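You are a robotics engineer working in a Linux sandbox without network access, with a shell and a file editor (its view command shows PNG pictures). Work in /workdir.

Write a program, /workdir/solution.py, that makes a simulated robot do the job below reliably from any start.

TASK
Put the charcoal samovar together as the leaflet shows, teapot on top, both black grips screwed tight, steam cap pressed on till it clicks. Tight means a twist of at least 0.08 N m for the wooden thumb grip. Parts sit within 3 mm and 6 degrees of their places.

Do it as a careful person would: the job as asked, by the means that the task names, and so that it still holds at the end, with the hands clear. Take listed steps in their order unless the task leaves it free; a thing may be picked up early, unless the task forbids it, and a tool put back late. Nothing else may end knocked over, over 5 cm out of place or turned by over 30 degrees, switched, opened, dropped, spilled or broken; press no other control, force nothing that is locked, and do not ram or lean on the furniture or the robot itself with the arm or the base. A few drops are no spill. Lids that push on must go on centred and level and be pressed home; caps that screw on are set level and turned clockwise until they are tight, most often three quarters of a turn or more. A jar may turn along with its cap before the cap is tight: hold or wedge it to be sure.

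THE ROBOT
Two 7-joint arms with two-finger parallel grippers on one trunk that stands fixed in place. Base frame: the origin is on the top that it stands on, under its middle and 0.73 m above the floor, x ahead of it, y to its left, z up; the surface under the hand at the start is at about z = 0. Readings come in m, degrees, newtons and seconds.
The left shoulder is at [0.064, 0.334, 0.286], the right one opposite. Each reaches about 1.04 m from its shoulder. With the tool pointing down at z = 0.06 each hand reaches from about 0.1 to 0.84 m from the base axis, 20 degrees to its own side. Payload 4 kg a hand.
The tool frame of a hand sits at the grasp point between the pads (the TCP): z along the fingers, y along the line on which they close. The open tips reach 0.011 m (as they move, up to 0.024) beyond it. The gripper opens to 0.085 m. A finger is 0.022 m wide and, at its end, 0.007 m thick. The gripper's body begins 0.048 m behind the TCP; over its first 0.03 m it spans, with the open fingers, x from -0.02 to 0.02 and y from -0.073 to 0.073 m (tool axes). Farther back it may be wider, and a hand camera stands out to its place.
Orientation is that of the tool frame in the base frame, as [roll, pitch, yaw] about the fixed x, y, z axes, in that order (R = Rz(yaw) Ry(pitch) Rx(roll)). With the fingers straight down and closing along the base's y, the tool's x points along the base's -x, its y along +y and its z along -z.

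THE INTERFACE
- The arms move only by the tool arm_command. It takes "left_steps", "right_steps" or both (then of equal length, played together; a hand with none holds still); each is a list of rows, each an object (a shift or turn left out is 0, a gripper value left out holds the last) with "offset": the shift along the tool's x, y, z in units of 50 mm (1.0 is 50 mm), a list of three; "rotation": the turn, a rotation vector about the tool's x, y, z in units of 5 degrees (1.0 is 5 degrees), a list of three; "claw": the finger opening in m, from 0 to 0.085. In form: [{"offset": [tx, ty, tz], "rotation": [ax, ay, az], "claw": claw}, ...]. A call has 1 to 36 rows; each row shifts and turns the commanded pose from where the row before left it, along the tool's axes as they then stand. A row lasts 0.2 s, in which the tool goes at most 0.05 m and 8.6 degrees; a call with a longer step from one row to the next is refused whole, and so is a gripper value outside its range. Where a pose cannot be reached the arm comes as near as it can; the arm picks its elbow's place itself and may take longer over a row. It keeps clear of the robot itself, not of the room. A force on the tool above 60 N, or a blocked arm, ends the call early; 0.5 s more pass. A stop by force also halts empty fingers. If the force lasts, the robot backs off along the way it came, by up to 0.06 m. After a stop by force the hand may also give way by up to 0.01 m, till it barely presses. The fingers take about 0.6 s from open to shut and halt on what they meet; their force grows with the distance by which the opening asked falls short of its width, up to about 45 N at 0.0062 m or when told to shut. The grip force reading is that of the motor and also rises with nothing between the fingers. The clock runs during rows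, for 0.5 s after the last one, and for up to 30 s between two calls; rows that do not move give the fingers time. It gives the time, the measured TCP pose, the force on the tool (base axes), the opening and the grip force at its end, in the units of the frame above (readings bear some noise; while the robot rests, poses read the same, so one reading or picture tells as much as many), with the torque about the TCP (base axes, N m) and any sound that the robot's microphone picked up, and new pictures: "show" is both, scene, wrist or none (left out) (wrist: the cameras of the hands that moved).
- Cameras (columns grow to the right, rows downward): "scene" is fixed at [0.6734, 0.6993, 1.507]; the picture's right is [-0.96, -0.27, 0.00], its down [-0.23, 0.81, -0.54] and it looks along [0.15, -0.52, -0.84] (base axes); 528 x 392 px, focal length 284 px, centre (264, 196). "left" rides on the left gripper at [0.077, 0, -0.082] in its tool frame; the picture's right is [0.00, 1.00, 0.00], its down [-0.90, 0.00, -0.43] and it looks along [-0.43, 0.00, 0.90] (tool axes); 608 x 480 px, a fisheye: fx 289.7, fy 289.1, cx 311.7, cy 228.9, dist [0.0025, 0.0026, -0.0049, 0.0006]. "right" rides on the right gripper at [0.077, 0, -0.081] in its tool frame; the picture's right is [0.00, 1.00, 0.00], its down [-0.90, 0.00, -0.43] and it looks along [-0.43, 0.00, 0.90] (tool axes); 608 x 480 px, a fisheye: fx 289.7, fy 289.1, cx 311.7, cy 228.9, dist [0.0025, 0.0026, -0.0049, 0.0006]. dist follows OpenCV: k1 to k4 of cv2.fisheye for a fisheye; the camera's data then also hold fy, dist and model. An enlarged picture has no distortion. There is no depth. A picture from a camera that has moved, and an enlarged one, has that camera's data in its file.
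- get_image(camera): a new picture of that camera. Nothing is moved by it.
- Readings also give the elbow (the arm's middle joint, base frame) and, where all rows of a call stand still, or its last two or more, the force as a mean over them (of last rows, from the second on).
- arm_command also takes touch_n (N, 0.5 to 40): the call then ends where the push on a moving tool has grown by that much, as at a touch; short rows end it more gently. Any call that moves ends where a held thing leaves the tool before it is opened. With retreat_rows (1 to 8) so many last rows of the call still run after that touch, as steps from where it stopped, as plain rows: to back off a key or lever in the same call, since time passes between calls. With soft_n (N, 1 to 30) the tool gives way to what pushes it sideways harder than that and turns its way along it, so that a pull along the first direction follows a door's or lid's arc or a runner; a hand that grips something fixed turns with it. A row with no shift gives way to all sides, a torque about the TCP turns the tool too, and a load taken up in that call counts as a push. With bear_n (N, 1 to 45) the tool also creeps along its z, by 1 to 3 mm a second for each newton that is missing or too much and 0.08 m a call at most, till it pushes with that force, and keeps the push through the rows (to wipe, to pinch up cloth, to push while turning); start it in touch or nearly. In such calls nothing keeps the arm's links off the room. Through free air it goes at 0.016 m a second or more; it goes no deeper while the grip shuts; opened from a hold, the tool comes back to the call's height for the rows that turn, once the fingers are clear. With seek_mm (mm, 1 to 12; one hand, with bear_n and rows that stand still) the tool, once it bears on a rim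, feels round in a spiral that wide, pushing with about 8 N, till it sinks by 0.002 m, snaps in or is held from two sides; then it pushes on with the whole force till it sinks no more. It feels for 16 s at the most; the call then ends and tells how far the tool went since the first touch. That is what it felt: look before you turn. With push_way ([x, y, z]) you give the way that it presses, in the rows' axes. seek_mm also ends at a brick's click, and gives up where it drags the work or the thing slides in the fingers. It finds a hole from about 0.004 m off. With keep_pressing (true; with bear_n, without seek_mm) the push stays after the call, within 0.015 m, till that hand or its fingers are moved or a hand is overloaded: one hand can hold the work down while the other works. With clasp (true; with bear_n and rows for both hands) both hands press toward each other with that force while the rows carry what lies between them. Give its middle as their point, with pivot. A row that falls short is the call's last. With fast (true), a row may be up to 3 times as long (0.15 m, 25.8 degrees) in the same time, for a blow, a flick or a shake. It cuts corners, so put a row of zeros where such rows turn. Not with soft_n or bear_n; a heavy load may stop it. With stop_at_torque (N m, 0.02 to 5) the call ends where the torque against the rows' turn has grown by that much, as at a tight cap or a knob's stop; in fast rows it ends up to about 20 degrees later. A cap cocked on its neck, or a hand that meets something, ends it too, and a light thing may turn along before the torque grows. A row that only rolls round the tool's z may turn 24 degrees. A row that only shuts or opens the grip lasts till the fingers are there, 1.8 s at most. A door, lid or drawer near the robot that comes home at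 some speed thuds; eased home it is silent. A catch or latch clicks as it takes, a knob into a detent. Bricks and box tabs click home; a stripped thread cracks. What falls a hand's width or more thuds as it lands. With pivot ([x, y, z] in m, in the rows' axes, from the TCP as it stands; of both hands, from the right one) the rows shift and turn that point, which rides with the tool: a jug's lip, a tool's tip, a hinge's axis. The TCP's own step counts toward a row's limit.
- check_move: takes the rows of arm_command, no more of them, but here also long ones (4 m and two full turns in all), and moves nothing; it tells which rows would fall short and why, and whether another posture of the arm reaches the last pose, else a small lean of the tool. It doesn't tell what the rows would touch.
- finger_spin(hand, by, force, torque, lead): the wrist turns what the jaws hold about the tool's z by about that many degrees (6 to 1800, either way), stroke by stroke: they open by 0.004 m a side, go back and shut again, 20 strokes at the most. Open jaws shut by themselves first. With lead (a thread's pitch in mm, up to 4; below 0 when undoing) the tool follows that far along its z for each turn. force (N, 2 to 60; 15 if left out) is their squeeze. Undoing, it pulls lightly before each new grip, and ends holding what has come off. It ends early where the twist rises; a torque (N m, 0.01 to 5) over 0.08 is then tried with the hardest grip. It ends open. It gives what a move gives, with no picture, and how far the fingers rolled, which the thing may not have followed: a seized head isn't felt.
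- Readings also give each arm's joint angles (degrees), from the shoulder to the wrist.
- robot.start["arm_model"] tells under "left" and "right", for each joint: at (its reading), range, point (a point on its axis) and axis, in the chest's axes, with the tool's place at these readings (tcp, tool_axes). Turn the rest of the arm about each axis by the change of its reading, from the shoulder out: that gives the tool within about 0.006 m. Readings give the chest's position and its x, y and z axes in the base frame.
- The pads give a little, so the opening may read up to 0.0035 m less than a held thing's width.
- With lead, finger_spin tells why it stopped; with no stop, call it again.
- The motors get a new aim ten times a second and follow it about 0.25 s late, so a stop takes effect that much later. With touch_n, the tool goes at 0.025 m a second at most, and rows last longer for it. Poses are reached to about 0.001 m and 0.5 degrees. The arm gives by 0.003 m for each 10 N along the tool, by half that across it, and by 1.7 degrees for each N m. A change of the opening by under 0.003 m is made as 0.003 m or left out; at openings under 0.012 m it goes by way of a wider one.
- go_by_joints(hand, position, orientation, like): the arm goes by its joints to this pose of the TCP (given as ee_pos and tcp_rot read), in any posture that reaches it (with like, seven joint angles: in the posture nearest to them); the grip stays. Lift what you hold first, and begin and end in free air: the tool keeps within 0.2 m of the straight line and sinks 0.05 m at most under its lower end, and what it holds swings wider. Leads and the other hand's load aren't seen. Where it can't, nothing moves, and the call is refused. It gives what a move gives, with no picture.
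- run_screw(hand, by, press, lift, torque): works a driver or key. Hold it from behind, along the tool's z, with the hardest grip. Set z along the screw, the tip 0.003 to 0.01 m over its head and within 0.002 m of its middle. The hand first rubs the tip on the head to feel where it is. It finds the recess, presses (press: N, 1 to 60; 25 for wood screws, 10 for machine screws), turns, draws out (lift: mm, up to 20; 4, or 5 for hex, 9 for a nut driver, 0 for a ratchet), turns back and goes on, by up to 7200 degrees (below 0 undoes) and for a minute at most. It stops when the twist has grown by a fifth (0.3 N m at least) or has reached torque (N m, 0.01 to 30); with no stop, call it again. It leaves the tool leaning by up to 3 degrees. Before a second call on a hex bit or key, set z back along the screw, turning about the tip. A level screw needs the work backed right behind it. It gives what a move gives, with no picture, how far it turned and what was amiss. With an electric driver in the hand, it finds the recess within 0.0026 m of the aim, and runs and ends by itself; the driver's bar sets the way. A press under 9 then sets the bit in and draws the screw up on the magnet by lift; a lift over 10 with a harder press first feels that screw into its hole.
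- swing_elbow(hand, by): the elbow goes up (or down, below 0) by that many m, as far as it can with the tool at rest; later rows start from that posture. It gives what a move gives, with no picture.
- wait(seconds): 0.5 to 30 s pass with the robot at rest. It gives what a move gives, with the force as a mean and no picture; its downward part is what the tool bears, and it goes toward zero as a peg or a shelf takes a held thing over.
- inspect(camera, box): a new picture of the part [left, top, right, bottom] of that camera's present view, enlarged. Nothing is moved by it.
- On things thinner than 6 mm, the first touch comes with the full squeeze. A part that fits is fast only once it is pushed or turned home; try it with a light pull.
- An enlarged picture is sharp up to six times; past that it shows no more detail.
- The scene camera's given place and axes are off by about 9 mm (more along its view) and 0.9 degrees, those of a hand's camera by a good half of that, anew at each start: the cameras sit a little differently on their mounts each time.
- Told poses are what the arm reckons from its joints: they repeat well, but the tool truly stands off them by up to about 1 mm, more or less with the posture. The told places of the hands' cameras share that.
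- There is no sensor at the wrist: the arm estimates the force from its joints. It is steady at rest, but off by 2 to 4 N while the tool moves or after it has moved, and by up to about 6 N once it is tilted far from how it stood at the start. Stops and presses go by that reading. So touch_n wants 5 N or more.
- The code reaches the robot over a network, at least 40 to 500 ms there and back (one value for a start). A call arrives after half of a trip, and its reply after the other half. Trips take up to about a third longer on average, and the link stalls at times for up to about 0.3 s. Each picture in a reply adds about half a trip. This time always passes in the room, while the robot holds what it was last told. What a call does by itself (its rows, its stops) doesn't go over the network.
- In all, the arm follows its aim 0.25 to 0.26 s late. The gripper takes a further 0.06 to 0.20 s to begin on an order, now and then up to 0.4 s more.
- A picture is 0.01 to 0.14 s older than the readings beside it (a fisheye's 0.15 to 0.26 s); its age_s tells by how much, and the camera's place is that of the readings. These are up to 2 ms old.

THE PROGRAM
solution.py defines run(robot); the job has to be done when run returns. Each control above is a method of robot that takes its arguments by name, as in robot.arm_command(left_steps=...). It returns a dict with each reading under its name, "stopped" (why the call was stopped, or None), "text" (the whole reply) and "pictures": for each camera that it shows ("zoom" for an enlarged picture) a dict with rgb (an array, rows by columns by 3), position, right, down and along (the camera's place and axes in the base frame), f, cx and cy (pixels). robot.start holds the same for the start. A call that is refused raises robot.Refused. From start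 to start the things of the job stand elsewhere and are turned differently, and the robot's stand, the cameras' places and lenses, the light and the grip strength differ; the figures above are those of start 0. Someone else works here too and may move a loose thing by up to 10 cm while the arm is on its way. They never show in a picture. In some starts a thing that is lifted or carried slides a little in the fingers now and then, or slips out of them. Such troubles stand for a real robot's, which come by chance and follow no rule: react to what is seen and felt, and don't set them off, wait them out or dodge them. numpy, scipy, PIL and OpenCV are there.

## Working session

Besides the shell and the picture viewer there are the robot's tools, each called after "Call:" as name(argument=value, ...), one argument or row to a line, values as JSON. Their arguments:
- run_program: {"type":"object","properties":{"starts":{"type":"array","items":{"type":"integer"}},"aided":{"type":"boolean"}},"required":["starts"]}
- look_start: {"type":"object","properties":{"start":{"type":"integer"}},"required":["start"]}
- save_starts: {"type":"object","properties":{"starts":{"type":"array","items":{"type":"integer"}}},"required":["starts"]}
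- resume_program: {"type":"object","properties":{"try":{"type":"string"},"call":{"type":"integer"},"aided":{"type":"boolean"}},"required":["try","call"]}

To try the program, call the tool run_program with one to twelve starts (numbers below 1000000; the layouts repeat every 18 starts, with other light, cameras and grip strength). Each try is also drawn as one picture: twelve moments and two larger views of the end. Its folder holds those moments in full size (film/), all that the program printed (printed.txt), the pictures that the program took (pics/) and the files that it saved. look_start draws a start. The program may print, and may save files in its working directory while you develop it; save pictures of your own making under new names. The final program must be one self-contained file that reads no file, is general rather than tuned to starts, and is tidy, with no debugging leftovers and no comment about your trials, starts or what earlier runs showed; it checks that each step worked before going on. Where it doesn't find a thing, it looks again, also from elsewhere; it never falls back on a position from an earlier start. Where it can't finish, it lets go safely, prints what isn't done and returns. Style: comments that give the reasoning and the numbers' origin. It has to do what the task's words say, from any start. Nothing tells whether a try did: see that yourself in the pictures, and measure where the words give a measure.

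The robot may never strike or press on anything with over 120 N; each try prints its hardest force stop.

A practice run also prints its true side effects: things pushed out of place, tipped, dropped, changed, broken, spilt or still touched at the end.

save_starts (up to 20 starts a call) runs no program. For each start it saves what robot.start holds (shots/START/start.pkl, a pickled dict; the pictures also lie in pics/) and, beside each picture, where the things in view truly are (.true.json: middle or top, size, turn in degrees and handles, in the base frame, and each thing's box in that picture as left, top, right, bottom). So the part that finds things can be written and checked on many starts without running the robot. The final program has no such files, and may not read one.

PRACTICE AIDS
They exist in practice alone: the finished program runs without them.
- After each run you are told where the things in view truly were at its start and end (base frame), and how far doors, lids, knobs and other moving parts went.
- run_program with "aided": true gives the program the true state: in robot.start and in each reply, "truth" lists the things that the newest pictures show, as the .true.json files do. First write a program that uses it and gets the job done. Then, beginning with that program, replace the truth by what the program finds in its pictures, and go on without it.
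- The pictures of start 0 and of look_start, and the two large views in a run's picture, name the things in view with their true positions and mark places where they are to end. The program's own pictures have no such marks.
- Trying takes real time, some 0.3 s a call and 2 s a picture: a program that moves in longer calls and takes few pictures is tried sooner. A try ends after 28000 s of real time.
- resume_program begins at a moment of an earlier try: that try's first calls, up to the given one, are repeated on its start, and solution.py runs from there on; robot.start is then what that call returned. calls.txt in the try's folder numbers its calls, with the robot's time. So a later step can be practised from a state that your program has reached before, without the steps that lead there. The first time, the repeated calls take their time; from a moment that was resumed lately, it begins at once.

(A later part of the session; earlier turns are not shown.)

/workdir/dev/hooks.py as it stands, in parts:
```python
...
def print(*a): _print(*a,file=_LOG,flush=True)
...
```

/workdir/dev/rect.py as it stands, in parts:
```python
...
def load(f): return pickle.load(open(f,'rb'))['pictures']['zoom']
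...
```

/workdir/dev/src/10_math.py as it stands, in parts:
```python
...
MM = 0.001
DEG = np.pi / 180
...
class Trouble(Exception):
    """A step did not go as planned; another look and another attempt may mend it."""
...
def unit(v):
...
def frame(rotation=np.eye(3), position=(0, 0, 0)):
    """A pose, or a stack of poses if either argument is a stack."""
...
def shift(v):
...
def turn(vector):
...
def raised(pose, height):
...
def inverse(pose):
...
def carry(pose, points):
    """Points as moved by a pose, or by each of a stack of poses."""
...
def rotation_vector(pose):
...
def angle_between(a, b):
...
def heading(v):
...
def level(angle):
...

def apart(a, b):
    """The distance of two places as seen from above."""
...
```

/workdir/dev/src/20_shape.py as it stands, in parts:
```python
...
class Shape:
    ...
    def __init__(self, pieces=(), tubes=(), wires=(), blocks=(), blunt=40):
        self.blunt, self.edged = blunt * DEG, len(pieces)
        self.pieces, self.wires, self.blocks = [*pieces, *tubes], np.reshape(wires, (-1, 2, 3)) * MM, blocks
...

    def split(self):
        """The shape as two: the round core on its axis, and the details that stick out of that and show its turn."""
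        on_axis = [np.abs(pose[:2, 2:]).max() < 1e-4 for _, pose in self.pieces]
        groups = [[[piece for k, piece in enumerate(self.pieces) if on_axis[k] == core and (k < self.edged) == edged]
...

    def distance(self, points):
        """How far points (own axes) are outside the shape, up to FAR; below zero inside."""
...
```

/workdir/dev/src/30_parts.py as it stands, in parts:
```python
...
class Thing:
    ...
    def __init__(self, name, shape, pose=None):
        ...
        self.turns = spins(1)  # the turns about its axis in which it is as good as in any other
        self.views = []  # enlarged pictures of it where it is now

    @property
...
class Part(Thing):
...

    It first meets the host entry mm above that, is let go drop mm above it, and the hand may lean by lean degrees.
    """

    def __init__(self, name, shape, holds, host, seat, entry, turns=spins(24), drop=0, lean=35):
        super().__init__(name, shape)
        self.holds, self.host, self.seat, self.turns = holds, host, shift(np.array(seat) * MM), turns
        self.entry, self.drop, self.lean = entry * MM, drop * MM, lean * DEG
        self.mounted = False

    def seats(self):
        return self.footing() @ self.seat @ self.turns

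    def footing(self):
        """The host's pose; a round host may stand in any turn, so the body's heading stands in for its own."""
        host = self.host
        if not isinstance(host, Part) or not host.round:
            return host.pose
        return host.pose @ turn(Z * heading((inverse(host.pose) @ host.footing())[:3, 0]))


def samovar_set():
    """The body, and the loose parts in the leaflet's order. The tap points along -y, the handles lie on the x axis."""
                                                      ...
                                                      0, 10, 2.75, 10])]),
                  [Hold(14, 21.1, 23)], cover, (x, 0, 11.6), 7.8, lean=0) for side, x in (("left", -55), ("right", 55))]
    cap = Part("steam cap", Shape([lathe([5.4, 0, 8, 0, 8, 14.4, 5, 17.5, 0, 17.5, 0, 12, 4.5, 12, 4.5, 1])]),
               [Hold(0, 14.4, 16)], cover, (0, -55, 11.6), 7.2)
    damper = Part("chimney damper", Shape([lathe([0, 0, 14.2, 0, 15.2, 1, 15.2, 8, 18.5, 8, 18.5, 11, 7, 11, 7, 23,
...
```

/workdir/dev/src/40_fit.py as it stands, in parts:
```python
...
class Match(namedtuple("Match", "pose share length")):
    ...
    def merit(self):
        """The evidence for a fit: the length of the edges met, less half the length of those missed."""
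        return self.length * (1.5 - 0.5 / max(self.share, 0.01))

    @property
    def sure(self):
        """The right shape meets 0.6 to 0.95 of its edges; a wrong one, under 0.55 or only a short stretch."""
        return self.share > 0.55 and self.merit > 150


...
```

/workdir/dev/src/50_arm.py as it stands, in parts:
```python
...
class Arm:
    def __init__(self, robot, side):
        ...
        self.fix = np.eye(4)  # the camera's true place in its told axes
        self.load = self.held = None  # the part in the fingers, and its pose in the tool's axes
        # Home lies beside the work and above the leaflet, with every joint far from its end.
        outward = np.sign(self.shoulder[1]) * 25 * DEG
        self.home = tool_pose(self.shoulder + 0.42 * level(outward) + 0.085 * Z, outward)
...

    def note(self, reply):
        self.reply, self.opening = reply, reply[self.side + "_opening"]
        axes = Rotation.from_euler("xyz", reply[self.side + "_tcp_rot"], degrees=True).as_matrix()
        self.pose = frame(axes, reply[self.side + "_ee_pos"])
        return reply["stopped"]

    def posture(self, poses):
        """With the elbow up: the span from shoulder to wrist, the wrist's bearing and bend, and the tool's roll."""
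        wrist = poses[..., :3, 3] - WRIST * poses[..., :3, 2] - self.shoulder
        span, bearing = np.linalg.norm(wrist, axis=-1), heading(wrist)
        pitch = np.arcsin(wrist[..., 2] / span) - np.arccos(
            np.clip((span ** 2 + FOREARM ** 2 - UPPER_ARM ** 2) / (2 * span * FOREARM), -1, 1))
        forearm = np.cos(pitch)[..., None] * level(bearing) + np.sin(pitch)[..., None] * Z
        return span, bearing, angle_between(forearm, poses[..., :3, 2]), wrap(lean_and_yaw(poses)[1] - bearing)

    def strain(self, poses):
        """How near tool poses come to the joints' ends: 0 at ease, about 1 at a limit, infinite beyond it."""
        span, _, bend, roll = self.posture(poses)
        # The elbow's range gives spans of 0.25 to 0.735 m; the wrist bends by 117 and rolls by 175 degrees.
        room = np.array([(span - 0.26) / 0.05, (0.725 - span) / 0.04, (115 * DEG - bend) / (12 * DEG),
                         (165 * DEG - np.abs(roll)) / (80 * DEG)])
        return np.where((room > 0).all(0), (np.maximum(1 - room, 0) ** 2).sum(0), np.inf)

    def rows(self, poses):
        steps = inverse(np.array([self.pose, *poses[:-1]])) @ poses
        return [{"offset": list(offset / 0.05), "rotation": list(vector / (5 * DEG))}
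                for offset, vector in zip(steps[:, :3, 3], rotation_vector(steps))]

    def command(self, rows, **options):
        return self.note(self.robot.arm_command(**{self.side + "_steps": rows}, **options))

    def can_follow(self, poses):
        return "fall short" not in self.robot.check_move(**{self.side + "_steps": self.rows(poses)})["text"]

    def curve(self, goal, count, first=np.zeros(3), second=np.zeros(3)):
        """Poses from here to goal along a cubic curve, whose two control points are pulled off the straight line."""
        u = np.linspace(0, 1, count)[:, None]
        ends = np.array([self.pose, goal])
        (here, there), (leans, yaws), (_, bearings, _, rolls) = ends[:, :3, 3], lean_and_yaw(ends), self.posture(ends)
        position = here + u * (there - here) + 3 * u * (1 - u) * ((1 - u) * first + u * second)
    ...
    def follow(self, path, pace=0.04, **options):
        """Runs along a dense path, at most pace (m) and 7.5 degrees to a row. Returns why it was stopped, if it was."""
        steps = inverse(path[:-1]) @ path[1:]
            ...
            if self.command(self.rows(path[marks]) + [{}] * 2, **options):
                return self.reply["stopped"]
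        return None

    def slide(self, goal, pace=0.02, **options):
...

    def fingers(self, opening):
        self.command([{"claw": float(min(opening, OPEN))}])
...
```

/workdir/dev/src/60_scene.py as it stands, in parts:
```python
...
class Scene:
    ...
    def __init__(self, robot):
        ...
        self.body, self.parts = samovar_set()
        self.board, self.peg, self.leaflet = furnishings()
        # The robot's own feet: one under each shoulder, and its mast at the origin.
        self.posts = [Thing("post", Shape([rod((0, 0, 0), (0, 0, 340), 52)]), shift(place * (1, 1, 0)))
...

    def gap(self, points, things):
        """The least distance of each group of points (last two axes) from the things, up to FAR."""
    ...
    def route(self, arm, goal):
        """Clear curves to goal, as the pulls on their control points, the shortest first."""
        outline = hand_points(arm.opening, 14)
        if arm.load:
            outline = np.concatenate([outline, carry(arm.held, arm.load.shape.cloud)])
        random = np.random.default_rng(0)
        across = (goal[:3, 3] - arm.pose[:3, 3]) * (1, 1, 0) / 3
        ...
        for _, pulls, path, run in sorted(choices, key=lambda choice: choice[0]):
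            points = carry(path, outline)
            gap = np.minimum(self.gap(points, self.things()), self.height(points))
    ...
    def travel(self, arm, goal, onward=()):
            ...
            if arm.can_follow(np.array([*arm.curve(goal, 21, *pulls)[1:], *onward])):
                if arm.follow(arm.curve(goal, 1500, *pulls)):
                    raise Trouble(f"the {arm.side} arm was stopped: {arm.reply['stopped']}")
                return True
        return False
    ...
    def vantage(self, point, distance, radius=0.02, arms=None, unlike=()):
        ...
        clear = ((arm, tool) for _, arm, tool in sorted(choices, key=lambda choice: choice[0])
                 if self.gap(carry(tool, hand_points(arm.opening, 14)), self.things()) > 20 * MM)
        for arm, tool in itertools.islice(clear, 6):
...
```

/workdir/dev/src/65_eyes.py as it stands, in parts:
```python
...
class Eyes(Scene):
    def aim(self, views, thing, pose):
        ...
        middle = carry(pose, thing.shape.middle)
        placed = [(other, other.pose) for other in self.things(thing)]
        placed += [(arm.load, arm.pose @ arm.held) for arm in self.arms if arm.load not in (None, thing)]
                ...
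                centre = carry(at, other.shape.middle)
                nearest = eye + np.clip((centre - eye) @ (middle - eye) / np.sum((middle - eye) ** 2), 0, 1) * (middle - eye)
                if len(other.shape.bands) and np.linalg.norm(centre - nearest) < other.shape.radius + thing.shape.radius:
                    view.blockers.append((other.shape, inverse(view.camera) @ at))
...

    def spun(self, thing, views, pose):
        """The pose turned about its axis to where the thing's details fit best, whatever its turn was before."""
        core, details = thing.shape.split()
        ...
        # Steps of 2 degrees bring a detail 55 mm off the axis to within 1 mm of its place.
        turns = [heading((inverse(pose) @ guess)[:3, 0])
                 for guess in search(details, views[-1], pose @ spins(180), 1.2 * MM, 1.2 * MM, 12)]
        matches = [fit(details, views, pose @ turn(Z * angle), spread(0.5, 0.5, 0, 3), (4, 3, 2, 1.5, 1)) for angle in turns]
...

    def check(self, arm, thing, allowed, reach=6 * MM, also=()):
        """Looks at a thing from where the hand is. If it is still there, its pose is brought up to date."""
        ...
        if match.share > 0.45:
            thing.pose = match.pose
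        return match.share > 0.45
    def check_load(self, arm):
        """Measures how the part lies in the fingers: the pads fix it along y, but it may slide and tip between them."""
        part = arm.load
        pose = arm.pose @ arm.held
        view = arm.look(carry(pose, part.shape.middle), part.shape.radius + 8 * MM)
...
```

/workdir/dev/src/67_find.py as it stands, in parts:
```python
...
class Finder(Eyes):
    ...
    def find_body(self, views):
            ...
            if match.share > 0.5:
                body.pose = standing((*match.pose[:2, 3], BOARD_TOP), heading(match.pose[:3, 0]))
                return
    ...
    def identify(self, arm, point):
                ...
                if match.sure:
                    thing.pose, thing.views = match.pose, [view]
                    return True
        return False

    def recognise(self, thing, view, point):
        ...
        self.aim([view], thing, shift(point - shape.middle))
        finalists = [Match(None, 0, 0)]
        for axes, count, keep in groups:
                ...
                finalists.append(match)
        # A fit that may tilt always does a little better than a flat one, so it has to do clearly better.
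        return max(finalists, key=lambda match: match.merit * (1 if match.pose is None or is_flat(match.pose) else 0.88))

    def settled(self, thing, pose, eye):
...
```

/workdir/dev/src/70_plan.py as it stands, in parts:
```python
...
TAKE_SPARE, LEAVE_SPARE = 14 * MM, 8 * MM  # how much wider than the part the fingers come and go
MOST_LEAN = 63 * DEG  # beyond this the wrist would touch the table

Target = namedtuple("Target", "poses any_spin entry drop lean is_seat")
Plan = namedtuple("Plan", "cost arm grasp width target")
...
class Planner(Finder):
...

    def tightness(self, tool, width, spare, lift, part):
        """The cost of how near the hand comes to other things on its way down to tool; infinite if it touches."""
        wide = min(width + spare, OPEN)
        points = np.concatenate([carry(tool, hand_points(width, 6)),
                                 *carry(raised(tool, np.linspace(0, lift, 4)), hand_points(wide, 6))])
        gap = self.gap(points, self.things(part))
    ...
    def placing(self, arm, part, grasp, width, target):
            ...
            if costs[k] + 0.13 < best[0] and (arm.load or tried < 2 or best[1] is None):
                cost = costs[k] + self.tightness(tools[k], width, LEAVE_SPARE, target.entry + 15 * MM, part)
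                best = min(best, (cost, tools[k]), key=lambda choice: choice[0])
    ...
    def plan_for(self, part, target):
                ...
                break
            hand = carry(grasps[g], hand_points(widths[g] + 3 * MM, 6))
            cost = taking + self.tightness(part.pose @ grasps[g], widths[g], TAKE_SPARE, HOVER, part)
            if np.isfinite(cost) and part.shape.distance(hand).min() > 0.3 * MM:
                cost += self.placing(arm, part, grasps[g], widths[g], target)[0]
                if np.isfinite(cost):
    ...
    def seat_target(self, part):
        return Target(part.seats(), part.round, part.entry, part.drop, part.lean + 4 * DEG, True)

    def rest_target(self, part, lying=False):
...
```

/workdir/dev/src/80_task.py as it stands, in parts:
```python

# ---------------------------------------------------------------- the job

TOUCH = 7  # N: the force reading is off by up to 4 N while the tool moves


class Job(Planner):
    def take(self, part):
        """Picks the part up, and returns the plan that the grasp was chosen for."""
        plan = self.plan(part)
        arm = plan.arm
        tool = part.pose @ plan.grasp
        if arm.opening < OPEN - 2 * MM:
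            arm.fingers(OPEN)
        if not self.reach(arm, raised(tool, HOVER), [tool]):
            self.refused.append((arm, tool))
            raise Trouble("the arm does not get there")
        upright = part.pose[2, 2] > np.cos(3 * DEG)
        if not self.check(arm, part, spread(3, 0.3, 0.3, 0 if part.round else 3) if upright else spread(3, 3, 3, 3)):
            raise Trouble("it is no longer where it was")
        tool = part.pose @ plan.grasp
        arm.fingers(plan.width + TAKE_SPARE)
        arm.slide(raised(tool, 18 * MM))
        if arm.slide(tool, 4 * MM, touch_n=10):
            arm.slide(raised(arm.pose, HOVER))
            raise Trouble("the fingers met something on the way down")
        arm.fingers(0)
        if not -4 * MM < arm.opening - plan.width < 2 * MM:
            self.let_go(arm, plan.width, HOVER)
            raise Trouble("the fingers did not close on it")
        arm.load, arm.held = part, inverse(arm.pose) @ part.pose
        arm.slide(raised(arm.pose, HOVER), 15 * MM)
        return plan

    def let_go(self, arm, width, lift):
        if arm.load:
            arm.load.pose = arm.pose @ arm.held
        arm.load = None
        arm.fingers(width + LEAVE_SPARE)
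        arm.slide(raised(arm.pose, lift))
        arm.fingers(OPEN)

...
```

```bash
cd /workdir && export OMP_NUM_THREADS=1 && python - <<'E'
def sub(p,a,b,cnt=1):
    s=open(p).read(); assert a in s,(p,a); open(p,'w').write(s.replace(a,b) if cnt==0 else s.replace(a,b,cnt))
# math
sub('dev/src/10_math.py','''def apart(a, b):''','''def alike(a, b, distance, angle):
    return np.linalg.norm(a[:3, 3] - b[:3, 3]) < distance and np.linalg.norm(rotation_vector(inverse(a) @ b)) < angle


def nearest(poses, pose):
    return poses[np.abs(poses - pose).sum((1, 2)).argmin()]


def upright(pose, height):
    """The pose stood straight, with its origin at that height."""
    return standing((*pose[:2, 3], height), heading(pose[:3, 0]))


def apart(a, b):''')
# shape
sub('dev/src/20_shape.py','self.blunt, self.edged = blunt * DEG, len(pieces)','self.blunt, self.edged, self.tubes = blunt * DEG, pieces, tubes')
s=open('dev/src/20_shape.py').read(); i=s.index('        on_axis = ['); j=s.index('    def distance')
s=s[:i]+'''        return [Shape(*([(profile, pose) for profile, pose in kind if (np.abs(pose[:2, 2:]).max() < 1e-4) == on_axis]
                        for kind in (self.edged, self.tubes))) for on_axis in (True, False)]

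'''+s[j:]; open('dev/src/20_shape.py','w').write(s)
# parts
p='dev/src/30_parts.py'
sub(p,'''        self.views = []  # enlarged pictures of it where it is now
''','''        self.members = [self]  # the things that its shape takes in
''')
sub(p,'''    It first meets the host entry mm above that, is let go drop mm above it, and the hand may lean by lean degrees.
    """

    def __init__(self, name, shape, holds, host, seat, entry, turns=spins(24), drop=0, lean=35):''','''    It first meets the host entry mm above that and is let go drop mm above it. A part that has to be screwed or
    pressed home comes to rest proud mm above its seat at first.
    """

    def __init__(self, name, shape, holds, host, seat, entry, turns=spins(24), drop=0, proud=0):''')
sub(p,'''        self.entry, self.drop, self.lean = entry * MM, drop * MM, lean * DEG
        self.mounted = False
''','''        self.entry, self.drop, self.proud = entry * MM, drop * MM, proud * MM
        self.mounted = self.done = False  # it is on its seat; it is also fastened there, if it has to be
        self.last_seen = None

    def forget(self):
        self.last_seen, self.pose, self.mounted, self.done = self.middle, None, False, False

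    def due(self):
        """Where it belongs if every part under it sits exactly."""
        return (self.host.due() if isinstance(self.host, Part) else self.host.pose) @ self.seat
''')
s=open(p).read(); i=s.index('    def seats(self):'); j=s.index('def samovar_set')
s=s[:i]+'''    def seats(self):
        """Its places on the host as that stands. A round host may stand in any turn, so the body's heading counts."""
        footing = self.host.pose
        if self.host.round:
            footing = standing(footing[:3, 3], heading(self.due()[:3, 0]))
        return footing @ self.seat @ self.turns


'''+s[j:]
s=s.replace('7.8, lean=0) for side','7.8, proud=2) for side').replace('cover, (0, -55, 11.6), 7.2)','cover, (0, -55, 11.6), 7.2, proud=5)')
open(p,'w').write(s)
# fit
sub('dev/src/40_fit.py','''        """The evidence for a fit: the length of the edges met, less half the length of those missed."""
        return self.length * (1.5 - 0.5 / max(self.share, 0.01))
''','''        """The evidence for a fit: the length of the edges met, less half the length of those missed."""
        return self.length * (1.5 - 0.5 / max(self.share, 0.01))

    @property
    def worth(self):
        """A fit that may tilt always does a little better than a flat one, so it has to do clearly better."""
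        return self.merit * (1 if is_flat(self.pose) else 0.88)
''')
# arm
p='dev/src/50_arm.py'
sub(p,'''        self.load = self.held = None  # the part in the fingers, and its pose in the tool's axes
''','''        self.load = self.held = None  # the part in the fingers, and its pose in the tool's axes
        self.clicked = False
''')
sub(p,'''    def note(self, reply):
        self.reply, self.opening = reply, reply[self.side + "_opening"]
        axes = Rotation.from_euler("xyz", reply[self.side + "_tcp_rot"], degrees=True).as_matrix()
        self.pose = frame(axes, reply[self.side + "_ee_pos"])
        return reply["stopped"]

    def posture(self, poses):
        """With the elbow up: the span from shoulder to wrist, the wrist's bearing and bend, and the tool's roll."""
        wrist = poses[..., :3, 3] - WRIST * poses[..., :3, 2] - self.shoulder
        span, bearing = np.linalg.norm(wrist, axis=-1), heading(wrist)
        pitch = np.arcsin(wrist[..., 2] / span) - np.arccos(
            np.clip((span ** 2 + FOREARM ** 2 - UPPER_ARM ** 2) / (2 * span * FOREARM), -1, 1))
        forearm = np.cos(pitch)[..., None] * level(bearing) + np.sin(pitch)[..., None] * Z
        return span, bearing, angle_between(forearm, poses[..., :3, 2]), wrap(lean_and_yaw(poses)[1] - bearing)
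''','''    def note(self, reply):
        """Takes in a reply. Returns whether it ended at the touch or the twist that was asked for."""
        self.reply, self.opening = reply, reply[self.side + "_opening"]
        axes = Rotation.from_euler("xyz", reply[self.side + "_tcp_rot"], degrees=True).as_matrix()
        self.pose = frame(axes, reply[self.side + "_ee_pos"])
        self.clicked |= any(sound in str(reply.get("heard")) for sound in ("snap", "click"))
        if reply["stopped"] and "asked" not in reply["stopped"]:
            raise Trouble(f"the {self.side} arm was stopped ({reply['stopped']})")
        return bool(reply["stopped"])

    def forearm(self, poses):
        """With the elbow up: the wrist's place as seen from the shoulder, and the direction from the elbow to it."""
        wrist = poses[..., :3, 3] - WRIST * poses[..., :3, 2] - self.shoulder
        span = np.linalg.norm(wrist, axis=-1, keepdims=True)
        pitch = np.arcsin(wrist[..., 2:] / span) - np.arccos(
            np.clip((span ** 2 + FOREARM ** 2 - UPPER_ARM ** 2) / (2 * span * FOREARM), -1, 1))
        return wrist, np.cos(pitch) * level(heading(wrist)) + np.sin(pitch) * Z

    def posture(self, poses):
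        """The span from shoulder to wrist, the wrist's bearing and bend, and the tool's roll."""
        wrist, along = self.forearm(poses)
        return (np.linalg.norm(wrist, axis=-1), heading(wrist), angle_between(along, poses[..., :3, 2]),
                wrap(lean_and_yaw(poses)[1] - heading(wrist)))

    def forearm_points(self, poses):
        """Points along the forearm's lower half. It is 45 mm in radius; 15 more allow for the elbow's own choice."""
        wrist, along = self.forearm(poses)
        side = unit(np.cross(Z, wrist))
        grid = [(-back, 0.06 * np.cos(t), 0.06 * np.sin(t)) for back in np.arange(-0.03, FOREARM, 0.04)
                for t in np.linspace(0, np.pi, 5)]
        return (self.shoulder + wrist)[..., None, :] + grid @ np.stack([along, side, np.cross(side, along)], -2)

    def bulk(self, poses):
        """Points on the hand, its load and the forearm, for each of the tool's poses."""
        points = hand_points(self.opening, 14)
        if self.load:
            points = np.concatenate([points, carry(self.held, self.load.shape.cloud)])
        return np.concatenate([carry(poses, points), self.forearm_points(poses)], -2)
''')
sub(p,'''7.5 degrees to a row. Returns why it was stopped, if it was."""''','''7.5 degrees to a row. Returns whether a touch ended it."""''')
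sub(p,'''                return self.reply["stopped"]
        return None
''','''                return True
        return False
''')
sub(p,'''    def fingers(self, opening):''','''    def sink(self, tool, high, low, pace, force):
        """Goes to high over tool and on down to low, or to a touch. It is one call, as each adds 0.3 mm of error."""
        path = np.concatenate([self.curve(raised(tool, high), 200), raised(tool, np.linspace(high, low, 800))])
        return self.follow(path, pace, touch_n=force)

    def roll(self, angle):
        """Rolls about the tool's z, at most 22 degrees to a row."""
        count = int(abs(angle) / (22 * DEG)) + 1
        self.command([{"rotation": [0, 0, angle / count / (5 * DEG)]}] * count + [{}])

    def fingers(self, opening):''')
# scene
p='dev/src/60_scene.py'
sub(p,'''        outline = hand_points(arm.opening, 14)
        if arm.load:
            outline = np.concatenate([outline, carry(arm.held, arm.load.shape.cloud)])
''','')
sub(p,'points = carry(path, outline)','points = arm.bulk(path)')
sub(p,'''                if arm.follow(arm.curve(goal, 1500, *pulls)):
                    raise Trouble(f"the {arm.side} arm was stopped: {arm.reply['stopped']}")
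''','''                arm.follow(arm.curve(goal, 1500, *pulls))
''')
sub(p,'if self.gap(carry(tool, hand_points(arm.opening, 14)), self.things()) > 20 * MM)','if self.gap(arm.bulk(tool), self.things()) > 20 * MM)')
sub(p,'''        self.board, self.peg, self.leaflet = furnishings()
''','''        self.cover, self.grips, self.cap = self.parts[1], self.parts[2:4], self.parts[4]
        self.board, self.peg, self.leaflet = furnishings()
''')
sub(p,'''    def gap(self, points, things):''','''    def move(self, thing, pose):
        """Notes a new pose of a thing, and takes what is mounted on it along."""
        for part in self.parts:
            if part.mounted and part.host is thing:
                self.move(part, pose @ inverse(thing.pose) @ part.pose)
        thing.pose = pose

    def with_fittings(self, thing):
        """A thing and the parts that are mounted on it, as one."""
        members = [thing] + [part for part in self.parts if part.mounted and part.host is thing]
        pieces = [(profile, inverse(thing.pose) @ member.pose @ pose)
                  for member in members for profile, pose in member.shape.edged]
        whole = Thing(thing.name, Shape(pieces, thing.shape.tubes), thing.pose)
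        whole.members = members
        return whole

    def gap(self, points, things):''')
# eyes
p='dev/src/65_eyes.py'
sub(p,'for other in self.things(thing)]','for other in self.things(*thing.members)]')
sub(p,'nearest = eye + np.clip','closest = eye + np.clip'); sub(p,'np.linalg.norm(centre - nearest)','np.linalg.norm(centre - closest)')
sub(p,'''    def spun(self, thing, views, pose):
        """The pose turned about its axis to where the thing's details fit best, whatever its turn was before."""''','''    def spun(self, thing, views, pose, most=180):
        """The pose turned about its axis, by up to most degrees, to where the thing's details fit best."""''')
sub(p,'''        turns = [heading((inverse(pose) @ guess)[:3, 0])
                 for guess in search(details, views[-1], pose @ spins(180), 1.2 * MM, 1.2 * MM, 12)]''','''        guesses = pose @ standing((0, 0, 0), np.arange(-most, most, 2) * DEG)
        turns = [heading((inverse(pose) @ guess)[:3, 0])
                 for guess in search(details, views[-1], guesses, 1.2 * MM, 1.2 * MM, 12)]''')
s=open(p).read(); i=s.index('    def check(self')
s=s[:i]+'''    def check_standing(self, thing, views, reach):
        """Looks for a thing that stands flat at a known height. If it is still there, its pose is brought up to date."""
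        whole, pose = thing, thing.pose
        if thing is self.cover:  # it can turn on the body, and its grips and cap then show that best
            whole = self.with_fittings(thing)
            pose = self.spun(whole, views, pose, 24)
        match = self.refit(whole, views, pose, spread(2, 0, 0, 0 if thing.round else 2), reach)
        if match.share > 0.42:
            self.move(thing, match.pose)
        return match.share > 0.42

    def check_body(self, arm):
        """Measures the body from where the hand is, which cancels the error of the arm's reckoning around there."""
        view = arm.look(carry(self.body.pose, 0.16 * Z), 0.135)
        return self.check_standing(self.body, [view], 10 * MM), view

    def check_load(self, arm):
        """Measures how the part lies in the fingers: the pads fix it along y, but it may slide and tip between them."""
        part, pose = arm.load, arm.pose @ arm.held
        view = arm.look(carry(pose, part.shape.middle), part.shape.radius + 12 * MM)
        pose, pivot = arm.pose @ arm.held, arm.pose @ shift((tip_reach(arm.opening) - 5 * MM) * Z)
        allowed = np.r_[np.array([2, 0.5, 1]) * MM, np.array([0.3, 3, 0.5]) * DEG]
        match = self.refit(part, [view], pose, allowed, 5 * MM, pivot)
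        if match.share < 0.6:
            tipped = pivot @ turn(np.outer(np.arange(-48, 49, 6) * DEG, Y)) @ inverse(pivot) @ pose
            for guess in search(part.shape, view, tipped, 12 * MM, 1 * MM, 5):
                # The search cannot tell depth, so the part is put back between the pads before it is fitted.
                guess = shift(pivot[:3, 1] * (pivot[:3, 1] @ (pose - guess)[:3, 3])) @ guess
                other = fit(part.shape, [view], guess, allowed * (2, 1, 4, 1, 2, 1), COARSE + FINE, pivot)
                if other.share > match.share + 0.05:
                    match = other
        if match.share < 0.33:
            raise Trouble("it is not seen in the fingers")
        arm.held = inverse(arm.pose) @ match.pose
'''
s=s.replace('''        part, pose = arm.load, arm.pose @ arm.held
        view = arm.look(carry(pose, part.shape.middle), part''','''        part = arm.load
        view = arm.look(carry(arm.pose @ arm.held, part.shape.middle), part''')
open(p,'w').write(s)
# find
p='dev/src/67_find.py'
sub(p,'thing.pose, thing.views = match.pose, [view]','thing.pose = match.pose')
sub(p,'finalists = [Match(None, 0, 0)]','finalists = [Match(shift(point), 0, 0)]')
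sub(p,'''        # A fit that may tilt always does a little better than a flat one, so it has to do clearly better.
        return max(finalists, key=lambda match: match.merit * (1 if match.pose is None or is_flat(match.pose) else 0.88))
''','''        return max(finalists, key=lambda match: match.worth)

    def examine(self, arm, part):
        """Looks at a loose part from where the hand is, and brings its pose up to date or forgets it."""
        view = arm.look(part.middle, part.shape.radius + 20 * MM)
        anew = self.recognise(part, view, part.middle)
        same = self.rest_fit(part, [view], part.pose)
        match = anew if anew.sure and anew.worth > 1.03 * same.worth else same
        if match.share < 0.45:
            part.forget()
            raise Trouble("it is no longer where it was")
        part.pose = nearest(match.pose @ (spins(360) if part.round else part.turns), part.pose)
''')
sub(p,"body.pose = standing((*match.pose[:2, 3], BOARD_TOP), heading(match.pose[:3, 0]))","body.pose = upright(match.pose, BOARD_TOP)")
# plan
p='dev/src/70_plan.py'
sub(p,'''Target = namedtuple("Target", "poses any_spin entry drop lean is_seat")''','''SEAT_LEAN = 39 * DEG  # up to here the camera still sees the seat, and the hand keeps clear of the samovar

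Target = namedtuple("Target", "poses any_spin entry drop lean is_seat")''')
sub(p,'''would touch the table

SEAT''','''would touch the table
SEAT''')
sub(p,'''    def tightness(self, tool, width, spare, lift, part):''','''    def tightness(self, arm, tool, width, spare, lift, part):''')
sub(p,'''        points = np.concatenate([carry(tool, hand_points(width, 6)),
''','''        points = np.concatenate([carry(tool, hand_points(width, 6)), arm.forearm_points(tool),
''')
sub(p,'self.tightness(tools[k]','self.tightness(arm, tools[k]')
sub(p,'''            hand = carry(grasps[g], hand_points(widths[g] + 3 * MM, 6))
            cost = taking + self.tightness(part.pose @ grasps[g], widths[g], TAKE_SPARE, HOVER, part)
            if np.isfinite(cost) and part.shape.distance(hand).min() > 0.3 * MM:
''','''            tool = part.pose @ grasps[g]
            hand = np.concatenate([carry(tool, hand_points(widths[g] + 3 * MM, 6)), *carry(
                raised(tool, np.linspace(0.1, 0.7, 4) * HOVER), hand_points(widths[g] + TAKE_SPARE - 4 * MM, 6))])
            cost = taking + self.tightness(arm, tool, widths[g], TAKE_SPARE, HOVER, part)
            if np.isfinite(cost) and self.gap(hand, [part]) > 0.3 * MM:
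''')
sub(p,'''        return Target(part.seats(), part.round, part.entry, part.drop, part.lean + 4 * DEG, True)
''','''        """The part's seats. In a stack, the play of each part is used to lean it back toward the body's axis."""
        seats = part.seats()
        if part.host.round:
            seats = shift(np.clip((part.due() - seats[0])[:3, 3] / 2, -0.5 * MM, 0.5 * MM) * (1, 1, 0)) @ seats
        return Target(seats, part.round, part.entry, part.drop, SEAT_LEAN, True)
''')
open('dev/src/80_handle.py','w').write('''

# ---------------------------------------------------------------- taking a part and putting it down

TOUCH = 7  # N: the force reading is off by up to 4 N while the tool moves
ABOVE = 15 * MM  # a load waits this far over the height at which it could first touch


class Handler(Planner):
    def approach(self, part):
        """Brings a hand over the part. Returns a plan that still suits the part as it is seen from there."""
        for attempt in range(6):
            plan, planned = self.plan(part), part.pose
            tool = planned @ plan.grasp
            if not self.reach(plan.arm, raised(tool, HOVER), [tool]):
                self.refused.append((plan.arm, tool))
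                continue
            self.examine(plan.arm, part)
            if alike(planned, part.pose, (3 + attempt) * MM, (5 + 2 * attempt) * DEG):
                return plan
        raise Trouble("no grasp works out")

    def take(self, part):
        """Picks the part up, and returns the plan that the grasp was chosen for."""
        plan = self.approach(part)
        arm, tool = plan.arm, part.pose @ plan.grasp
        arm.fingers(plan.width + TAKE_SPARE)
        if arm.sink(tool, HOVER - 15 * MM, 0, 5 * MM, TOUCH + 3):
            if arm.pose[2, 3] > tool[2, 3] + 3 * MM:
                self.refused.append((arm, tool))
                raise Trouble("the fingers met something on the way down")
            arm.slide(raised(arm.pose, 1.5 * MM))
        arm.fingers(0)
        # The pads give, so the opening may read up to 3.5 mm under the width.
        if not max(plan.width - 4 * MM, 1 * MM) < arm.opening < plan.width + 2 * MM:
            raise Trouble("the fingers did not close on it")
        arm.load, arm.held = part, inverse(arm.pose) @ part.pose
        arm.slide(raised(arm.pose, HOVER), 15 * MM)
        self.check_load(arm)
        return plan

    def let_go(self, arm):
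        """Opens the fingers a little, rises clear and opens them wide."""
        if arm.load:
            arm.load.pose = arm.pose @ arm.held
        arm.load = None
        arm.fingers(arm.opening + LEAVE_SPARE)
        arm.slide(raised(arm.pose, HOVER))
        arm.fingers(OPEN)

    def tool_for(self, arm, target):
        tool = self.placing(arm, arm.load, inverse(arm.held), arm.opening, target)[1]
        if tool is None:
            raise Trouble("the hand cannot bring it to its place as it is held")
        return tool

    def stop_beside(self, arm, over, mouth, radius):
        """Takes the load beside the tool pose over, to where the camera sees past it and steeply down on mouth."""
        view = View(arm.lens)
        view.told = view.camera = MOUNT
        hide_hand(view, arm.opening)
        view.free[covered(view, [carry(inverse(MOUNT) @ arm.held, cloud) for cloud in arm.load.shape.clouds], 8)] = 0
        steps = np.arange(-0.14, 0.15, 0.02)
        offsets = np.stack(np.meshgrid(steps, steps, [0, 0.03, 0.07]), -1).reshape(-1, 3)
        stops = shift(offsets) @ over
        eyes = (stops @ MOUNT)[:, :3, 3]
        rings = mouth + np.concatenate([r * level(np.arange(12) * 30 * DEG) for r in (radius / 3, radius)])
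        shown = view.sees(view.project(carry(inverse(stops), rings))).mean(1)
        cost = (5 * (1 - shown) + (angle_between(eyes - mouth, Z) / (35 * DEG)) ** 2
                + 5 * np.linalg.norm(offsets, axis=1) + arm.strain(stops))
        clear = (stops[k] for k in np.argsort(cost) if np.isfinite(cost[k])
                 and self.gap(np.linspace(mouth + 0.03 * unit(eyes[k] - mouth), eyes[k], 25), self.things()) > 8 * MM
                 and self.gap(arm.bulk(stops[k]), self.things()) > 12 * MM)
        if not any(self.reach(arm, stop, [over]) for stop in itertools.islice(clear, 3)):
            raise Trouble("no way leads to its place")

    def check_seat(self, arm):
        """Measures the load's seat with the camera that also measures the load, so that its errors cancel."""
        part = arm.load
        over = raised(self.tool_for(arm, self.seat_target(part)), part.entry + ABOVE)
        mouth, radius = carry(part.seats()[0], part.entry * Z), part.shape.high[1] + 12 * MM
        self.stop_beside(arm, over, mouth, radius - 8 * MM)
        wide = self.check_body(arm)[1]
        mouth = carry(part.seats()[0], part.entry * Z)
        if not self.check_standing(part.host, [arm.look(mouth, radius), wide], 5 * MM):
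            raise Trouble(f"the {part.host.name} is no longer where it was")

    def line_up(self, arm, target):
        """Brings the load to just over the target, and again if it has slid on the way. Returns the tool's goal."""
        for _ in range(3):
            held, tool = arm.held, self.tool_for(arm, target)
            if not self.reach(arm, raised(tool, target.entry + ABOVE), [tool]):
                self.refused.append((arm, tool))
                continue
            self.check_load(arm)
            if alike(held, arm.held, 4 * MM, 4 * DEG):
                return nearest(tools_at(target, inverse(arm.held)[None])[0], tool)
        raise Trouble("it does not get in line with its place")

    def put(self, arm, target):
        """Lowers the load until it touches. If it catches on a rim, it is lifted and tried again a little aside."""
        for offset in [np.zeros(3)] * 2 + list(0.9 * MM * level(np.arange(4) * 90 * DEG)):
            tool = shift(offset) @ self.line_up(arm, target)
            arm.sink(tool, target.entry + 8 * MM, 0 if target.drop else -5 * MM, 2 * MM, TOUCH)
            if arm.pose[2, 3] - tool[2, 3] < (arm.load.proud + 2 * MM if target.is_seat else target.entry):
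                return
            arm.slide(raised(tool, target.entry + ABOVE))
        raise Trouble("it does not go in")

    def free_hand(self, arm):
        """Leaves the hand empty, open and in free air, whatever it was doing."""
        if arm.load and arm.opening < 1 * MM:
            arm.load.pose = arm.pose @ arm.held
            arm.load.forget()
            arm.load = None
        if arm.load:
            arm.slide(raised(arm.pose, HOVER))
            targets = (self.rest_target(arm.load, lying) for lying in (False, True))
            for target in targets:
                if self.placing(arm, arm.load, inverse(arm.held), arm.opening, target)[1] is not None:
                    self.put(arm, target)
                    break
            else:
                raise Trouble("there is no place to put it down")
        if arm.opening < OPEN - 3 * MM:
            self.let_go(arm)
''')
open('dev/src/90_job.py','w').write('''

# ---------------------------------------------------------------- the job

STROKE = 150 * DEG  # half a turn less 30 degrees always fits into the wrist's range one way round or the other
GRIP_WIDTH = 23 * MM


class Job(Handler):
    def misfit(self, part, pose):
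        """How far a pose is off the part's seat: sideways and upward (m), and its tilt or wrong turn (radians)."""
        seat = nearest(part.seats(), pose)
        error = inverse(seat) @ pose
        angle = angle_between(error[:3, 2], Z) if part.round else np.linalg.norm(rotation_vector(error))
        return apart(pose[:3, 3], seat[:3, 3]), error[2, 3], angle

    def verify(self, arm, part):
        """Measures a part that has been let go on its seat, from two sides. It counts as mounted if it sits well."""
        part.pose = raised(part.pose, -part.drop)
        radius = part.shape.radius + 15 * MM
        views = [arm.look(part.middle, radius)]
        self.vantage(part.middle, 0.15 + radius, radius, [arm], views)
        views.append(arm.look(part.middle, radius))
        if part.large:
            part.pose = self.spun(part, views, part.pose, 30)
        match = self.refit(part, views, part.pose, spread(3, 3, 3, 0 if part.round else 3), 8 * MM)
        if match.share < 0.4:
            part.forget()
            raise Trouble("it is not seen on its seat")
        part.pose = match.pose
        aside, up, angle = self.misfit(part, match.pose)
        # The task allows 3 mm and 6 degrees; these limits leave room for the error of the measurement.
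        if aside > 2 * MM or not -2 * MM < up < part.proud + 2 * MM or angle > (9 if part.proud else 4) * DEG:
            raise Trouble(f"it sits {aside / MM:.1f} mm aside, {up / MM:.1f} mm high and {angle / DEG:.0f} degrees askew")
        part.pose, part.mounted = upright(match.pose, part.due()[2, 3]), True

    def bring(self, part):
        """Takes a part to its seat, or to a place on the board from where it can be taken better."""
        if part.pose is None:
            self.find([part], part.last_seen)
        if part.pose is None:
            raise Trouble("it is not found")
        arm, target = (plan := self.take(part)).arm, plan.target
        if target.is_seat:
            self.check_seat(arm)
            target = self.seat_target(part)
        arm.clicked = False
        self.put(arm, target)
        if target.is_seat and part is self.cap:
            # Pushed this far it stands firm. It would slide between the pads at 15 N, before it clicks.
            arm.command([{}] * 5, bear_n=11)
            self.cap_clicked = arm.clicked
        self.let_go(arm)
        if target.is_seat:
            self.verify(arm, part)

    def stand_over(self, point, yaws, sweep=0.0):
        """Brings an upright hand over point, in that one of its yaws(arm) from which it can best roll by sweep."""
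        choices = [(arm.strain(tool_pose(point, yaw - np.linspace(0, sweep, 12))).mean()
                    + 2 * apart(arm.pose[:3, 3], point), arm, tool_pose(point, yaw))
                   for arm in self.arms for yaw in yaws(arm)]
        for cost, arm, tool in sorted(choices, key=lambda choice: choice[0]):
            if np.isfinite(cost) and self.reach(arm, raised(tool, 45 * MM), [tool]):
                return arm, tool
        raise Trouble("neither hand can stand upright over it")

    def straddle(self, grip, sweep):
        """Lowers open fingers round a thumb grip, to close along the cover's rim and on the grip's due place.

        Each pinch then also turns the cover back to the body's heading.
        """
        axis, due = self.body.pose[:3, 3], grip.due()[:3, 3]
        radial = heading(due - axis)
        point = due + (apart(grip.pose[:3, 3], axis) - apart(due, axis)) * level(radial)
        point += (11 * MM + tip_reach(GRIP_WIDTH)) * Z  # the tips reach down to where the grip's head begins
        arm, tool = self.stand_over(point, lambda arm: (radial, radial + np.pi), sweep)
        arm.fingers(GRIP_WIDTH + 14 * MM + 2 * apart(grip.pose[:3, 3], due))
        if arm.sink(tool, 30 * MM, 0, 5 * MM, TOUCH + 3):
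            raise Trouble("the fingers met something on the way down")
        return arm, tool

    def screw(self, grip):
        """Turns a thumb grip clockwise until it has twice withstood 0.13 N m, which is well over the 0.08 asked for."""
        arm, tool = self.straddle(grip, STROKE)
        # The thread takes three turns. The first two and a half are run in quickly, with a light pinch.
        while self.strokes[grip] < 6:
            arm.fingers(GRIP_WIDTH - 3 * MM)
            if arm.opening < GRIP_WIDTH - 2.5 * MM:
                grip.forget()
                raise Trouble("it is no longer on its stud")
            arm.roll(STROKE)
            self.strokes[grip] += 1
            arm.fingers(GRIP_WIDTH + 8 * MM)
            arm.roll(-STROKE)
            arm.slide(tool)
        stops = 0
        for _ in range(24):
            # Short calls from the same pose keep the hand from wandering off with the cover once the grip is tight.
            tight = arm.note(self.robot.finger_spin(hand=arm.side, by=60, force=20, torque=0.13, lead=0.7))
            stops = stops + 1 if tight else 0
            arm.slide(tool)
            if stops == 2:
                arm.fingers(0)
                self.let_go(arm)
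                return
        raise Trouble("it does not get tight")

    def press(self, cap):
        """Presses the steam cap with the shut finger tips, 5 N harder each time, until it clicks."""
        point = carry(cap.pose, (cap.shape.high[2] + tip_reach(0)) * Z)
        # The arm yields away from its shoulder as it presses, so the tips' long side is laid that way.
        arm, tool = self.stand_over(point, lambda arm: [heading(point - arm.shoulder)])
        arm.fingers(0)
        arm.clicked = False
        if not arm.sink(tool, 30 * MM, -4 * MM, 1.5 * MM, TOUCH):
            cap.forget()
            raise Trouble("it is no longer on the vent")
        for force in range(10, 50, 5):
            if not arm.clicked:
                arm.command([{}] * 5, bear_n=force)
        self.cap_clicked = arm.clicked
        arm.slide(raised(tool, 45 * MM))
        arm.fingers(OPEN)
        if not self.cap_clicked:
            cap.mounted = False
            raise Trouble("it does not click")

    def true_up_cover(self):
        """Screwing and pressing may turn the cover on the body; a pinch on a thumb grip turns it back."""
        for _ in range(4):
            arm = self.vantage(self.cover.middle, 0.26, 0.11)
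            seen, view = self.check_body(arm)
            if not (seen and self.check_standing(self.cover, [view], 5 * MM)):
                raise Trouble("the ring cover is not seen")
            # At 55 mm from the axis, 1.2 degrees put the grips and the cap 1.2 mm off their places.
            if self.misfit(self.cover, self.cover.pose)[2] < 1.2 * DEG:
                return
            arm = self.straddle(self.grips[0], 0)[0]
            arm.fingers(0)
            self.let_go(arm)

    def advance(self, part):
        """Does the next thing that the part needs."""
        if not part.mounted:
            self.bring(part)
            self.strokes[part] = 0
            return
        if part in self.grips:
            self.screw(part)
        if part is self.cap:
            if not self.cap_clicked:
                self.press(part)
            self.true_up_cover()
        part.done = True

    def assemble(self):
        self.strokes, self.cap_clicked = {}, False
        self.get_bearings()
        self.find([*self.parts, self.peg])
        for part in self.parts:
            for _ in range(12):
                try:
                    for arm in self.arms:
                        self.free_hand(arm)
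                    self.advance(part)
                except (Trouble, self.robot.Refused) as trouble:
                    print(f"{part.name}: {trouble}")
                if part.done:
                    break
            else:
                return


def run(robot):
    job = Job(robot)
    try:
        job.assemble()
    except (Trouble, robot.Refused) as trouble:
        print(trouble)
    for arm in job.arms:
        try:
            job.free_hand(arm)
            job.go_home(arm)
        except (Trouble, robot.Refused) as trouble:
            print(trouble)
    missing = [part.name for part in job.parts if not part.done]
    print("Not done: " + ", ".join(missing) if missing else "The samovar is put together.")
''')
E
rm dev/src/80_task.py; sed -i 's/15 \* MM)\( + np.where\|$\|\.min\)/15 * MM)\1/' dev/src/70_plan.py; grep -n "15 \* MM" dev/src/70_plan.py; wc -l viz/id_?.txt
```

```text
73:        costs = self.awkwardness(arm, tools, target.entry + 15 * MM) + np.where(lean_of(tools) > target.lean, np.inf, 0)
79:                cost = costs[k] + self.tightness(arm, tools[k], width, LEAVE_SPARE, target.entry + 15 * MM, part)
102:            leaving = self.awkwardness(arm, tools_at(target, grasps[keep]), target.entry + 15 * MM).min(1)
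  50 viz/id_a.txt
  51 viz/id_b.txt
 101 total
```

```bash
cd /workdir && while pgrep -f t12.py >/dev/null; do sleep 5; done; python dev/t15.py 2>&1 | cut -c1-200
```

```text
/workdir/dev/t15.py:9: RuntimeWarning: invalid value encountered in arccos
  ok=n==name and abs(np.arccos(m[0][2,2])/DEG-t['tilt'])<9 and np.linalg.norm(carry(m[0],ALL[n].shape.middle)-t['centre'])<.008
/workdir/dev/t15.py:7: RuntimeWarning: invalid value encountered in arccos
  line=f[9:-9]+' %s: '%(name and (name[-7:],t['tilt']),)+' | '.join('%s%s %.2f %.0f'%(n[-7:],'' if up else '~%.0f'%(np.arccos(m[0][2,2])/DEG),m[1],Match(*m).merit) for n,up,m in res[:3])
BAD  start2/021 ('mb grip', 0): mb grip 0.75 448 | peg~155 0.54 117 | eam cap~152 0.34 6
BAD  start2/029 ('tap key', 0): tap key 0.62 403
NONE start2/039 None: t crown~98 0.52 159 | infuser~95 0.45 89 | peg~101 0.36 19
NONE start2/041 None: tap key~105 0.56 90 | t crown~98 0.42 65
NONE start2/043 None: t crown~88 0.48 118 | infuser~88 0.35 16
NONE start3/028 None: tap key~100 0.72 755 | eam cap~162 0.73 260
BAD  start12/020 (' teapot', 0): peg~90 0.38 31
NONE start13/021 None: eam cap~180 0.68 281 | t crown~117 0.48 222 | peg~63 0.34 3
BAD  start13/036 ('infuser', 0): infuser 0.84 1354 |  damper~33 0.45 190
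NONE start13/038 None: t cover~29 0.85 789
NONE start17/025 None: t crown 0.62 659 | t cover 0.42 79 | infuser~180 0.39 78
BAD  start17/027 (' teapot', 0):  teapot 0.76 2159 | t cover~57 0.48 221
NONE start17/036 None: t crown~100 0.62 140 | eam cap~110 0.38 9 | peg~68 0.34 2
NONE start17/042 None: t crown~98 0.45 192 |  damper~70 0.42 125 | t cover~71 0.38 101
NONE start17/045 None: t crown~86 0.46 58
NONE start17/048 None: t crown~119 0.56 94 | infuser~118 0.34 3 | eam cap~75 0.34 1
NONE start17/055 None: mb grip 0.88 480 | peg~157 0.65 135 | eam cap~64 0.48 16
NONE start17/057 None:  damper 0.76 634 | t crown~109 0.36 43 | peg~155 0.39 42
NONE start17/059 None: infuser~71 0.47 52 | t crown~71 0.45 50
NONE start17/061 None:  damper 0.77 762 | eam cap~39 0.52 42 | peg~150 0.37 20
NONE start17/063 None: eam cap 0.85 364 | mb grip~173 0.44 66
NONE start17/068 None: t crown~102 0.47 121
BAD  start8/025 ('t cover', 0): t cover 0.82 961 | eam cap~22 0.38 27
BAD  start8/027 (' teapot', 0):  teapot 0.72 1322 | t cover~80 0.50 193 | peg~49 0.45 49
BAD  start9/026 ('mb grip', 0): mb grip 0.70 309 | peg~136 0.51 115 | t crown~67 0.38 57
NONE start9/029 None: t crown~22 0.64 1272 | infuser~29 0.42 114 | t cover~24 0.50 101
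BAD  start2/018 ('g cover', 0): g cover 0.81 2485 | infuser~150 0.37 110 | t cover~140 0.36 66
BAD  start2/023 (' teapot', 0):  teapot 0.75 2044 | t cover~1 0.52 290 | peg~88 0.38 28
BAD  start2/025 ('t cover', 32): 
NONE start2/027 None: t crown~51 0.43 45
NONE start2/037 None: t cover~33 0.71 462 | infuser~67 0.39 78 | eam cap~71 0.47 44
NONE start2/040 None:  teapot~20 0.57 201 | t crown~48 0.71 102 | peg~114 0.91 73
BAD  start1/032 ('mb grip', 0): mb grip 0.73 411 | peg~156 0.58 153 | tap key~29 0.35 19
BAD  start10/019 ('tap key', 0): tap key 0.72 690 | peg~139 0.37 30
BAD  start12/022 ('g cover', 0): g cover 0.79 2080 | t cover~145 0.34 31 |  damper~13 0.34 22
NONE start13/035 None: t cover~151 0.46 325 | peg~86 0.45 67 | eam cap~85 0.41 33
NONE start13/037 None: infuser 0.84 1367 | t cover~35 0.39 87
BAD  start17/031 ('mb grip', 0): mb grip 0.85 459 | peg~163 0.64 160 | eam cap~20 0.53 102
NONE start17/039 None: t crown~85 0.43 76 | infuser~80 0.34 11 | peg~82 0.35 6
NONE start17/043 None:  damper 0.83 857 | t cover~71 0.38 101 | mb grip~147 0.35 14
NONE start17/058 None:  damper~71 0.50 62 | infuser~109 0.43 53 | t crown~108 0.44 47
NONE start17/062 None: t cover~72 0.42 88 |  damper~72 0.44 73 | t crown~59 0.40 51
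NONE start17/069 None: tap key 0.60 299 | peg~71 0.43 55 | eam cap~150 0.49 34
NONE start17/071 None: tap key 0.59 349 | eam cap 0.54 39 | t crown~78 0.34 15
NONE start4/023 None:  damper~38 0.73 644 | peg~115 0.35 11
NONE start4/029 None:  damper~38 0.73 643 | eam cap~47 0.45 22
BAD  start4/032 ('t crown', 0): t crown 0.68 1317 | infuser~3 0.47 303 | t cover~33 0.40 95
BAD  start9/018 ('t cover', 0): t cover 0.89 1103 | eam cap~25 0.42 58
NONE start9/035 None:  damper 0.80 795
chimney damper [0.66 0.72 0.73 0.75 0.75 0.78 0.79 0.82 0.83 0.84 0.9 ]
teapot crown [0.6  0.63 0.63 0.63 0.64 0.65 0.66 0.66 0.66 0.69]
leaf infuser [0.71 0.76 0.77 0.78 0.78 0.78 0.81 0.83 0.84 0.85]
left thumb grip [0.64 0.66 0.69 0.69 0.7  0.75 0.75 0.77 0.77 0.78 0.78 0.82 0.82 0.86 0.86 0.86 0.92 0.93]
peg [0.36 0.38 0.42 0.43 0.67 0.7  0.7  0.71 0.73 0.74 0.77 0.78 0.78 0.78 0.78 0.79 0.79 0.79 0.79 0.81 0.81 0.82 0.82 0.82 0.82 0.83 0.83 0.83 0.83 0.83 0.84 0.86 0.9  0.94]
ring cover [0.73 0.76 0.77 0.77 0.78 0.79 0.82 0.84 0.84]
brewing teapot [0.7  0.74 0.76 0.76 0.76 0.79 0.84]
steam cap [0.62 0.65 0.69 0.75 0.77 0.78 0.78 0.8  0.81 0.83 0.98]
tap key [0.59 0.59 0.63 0.64 0.65 0.65 0.66 0.7  0.74]
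teapot cover [0.39 0.82 0.83 0.84 0.85 0.86 0.87 0.89]
```

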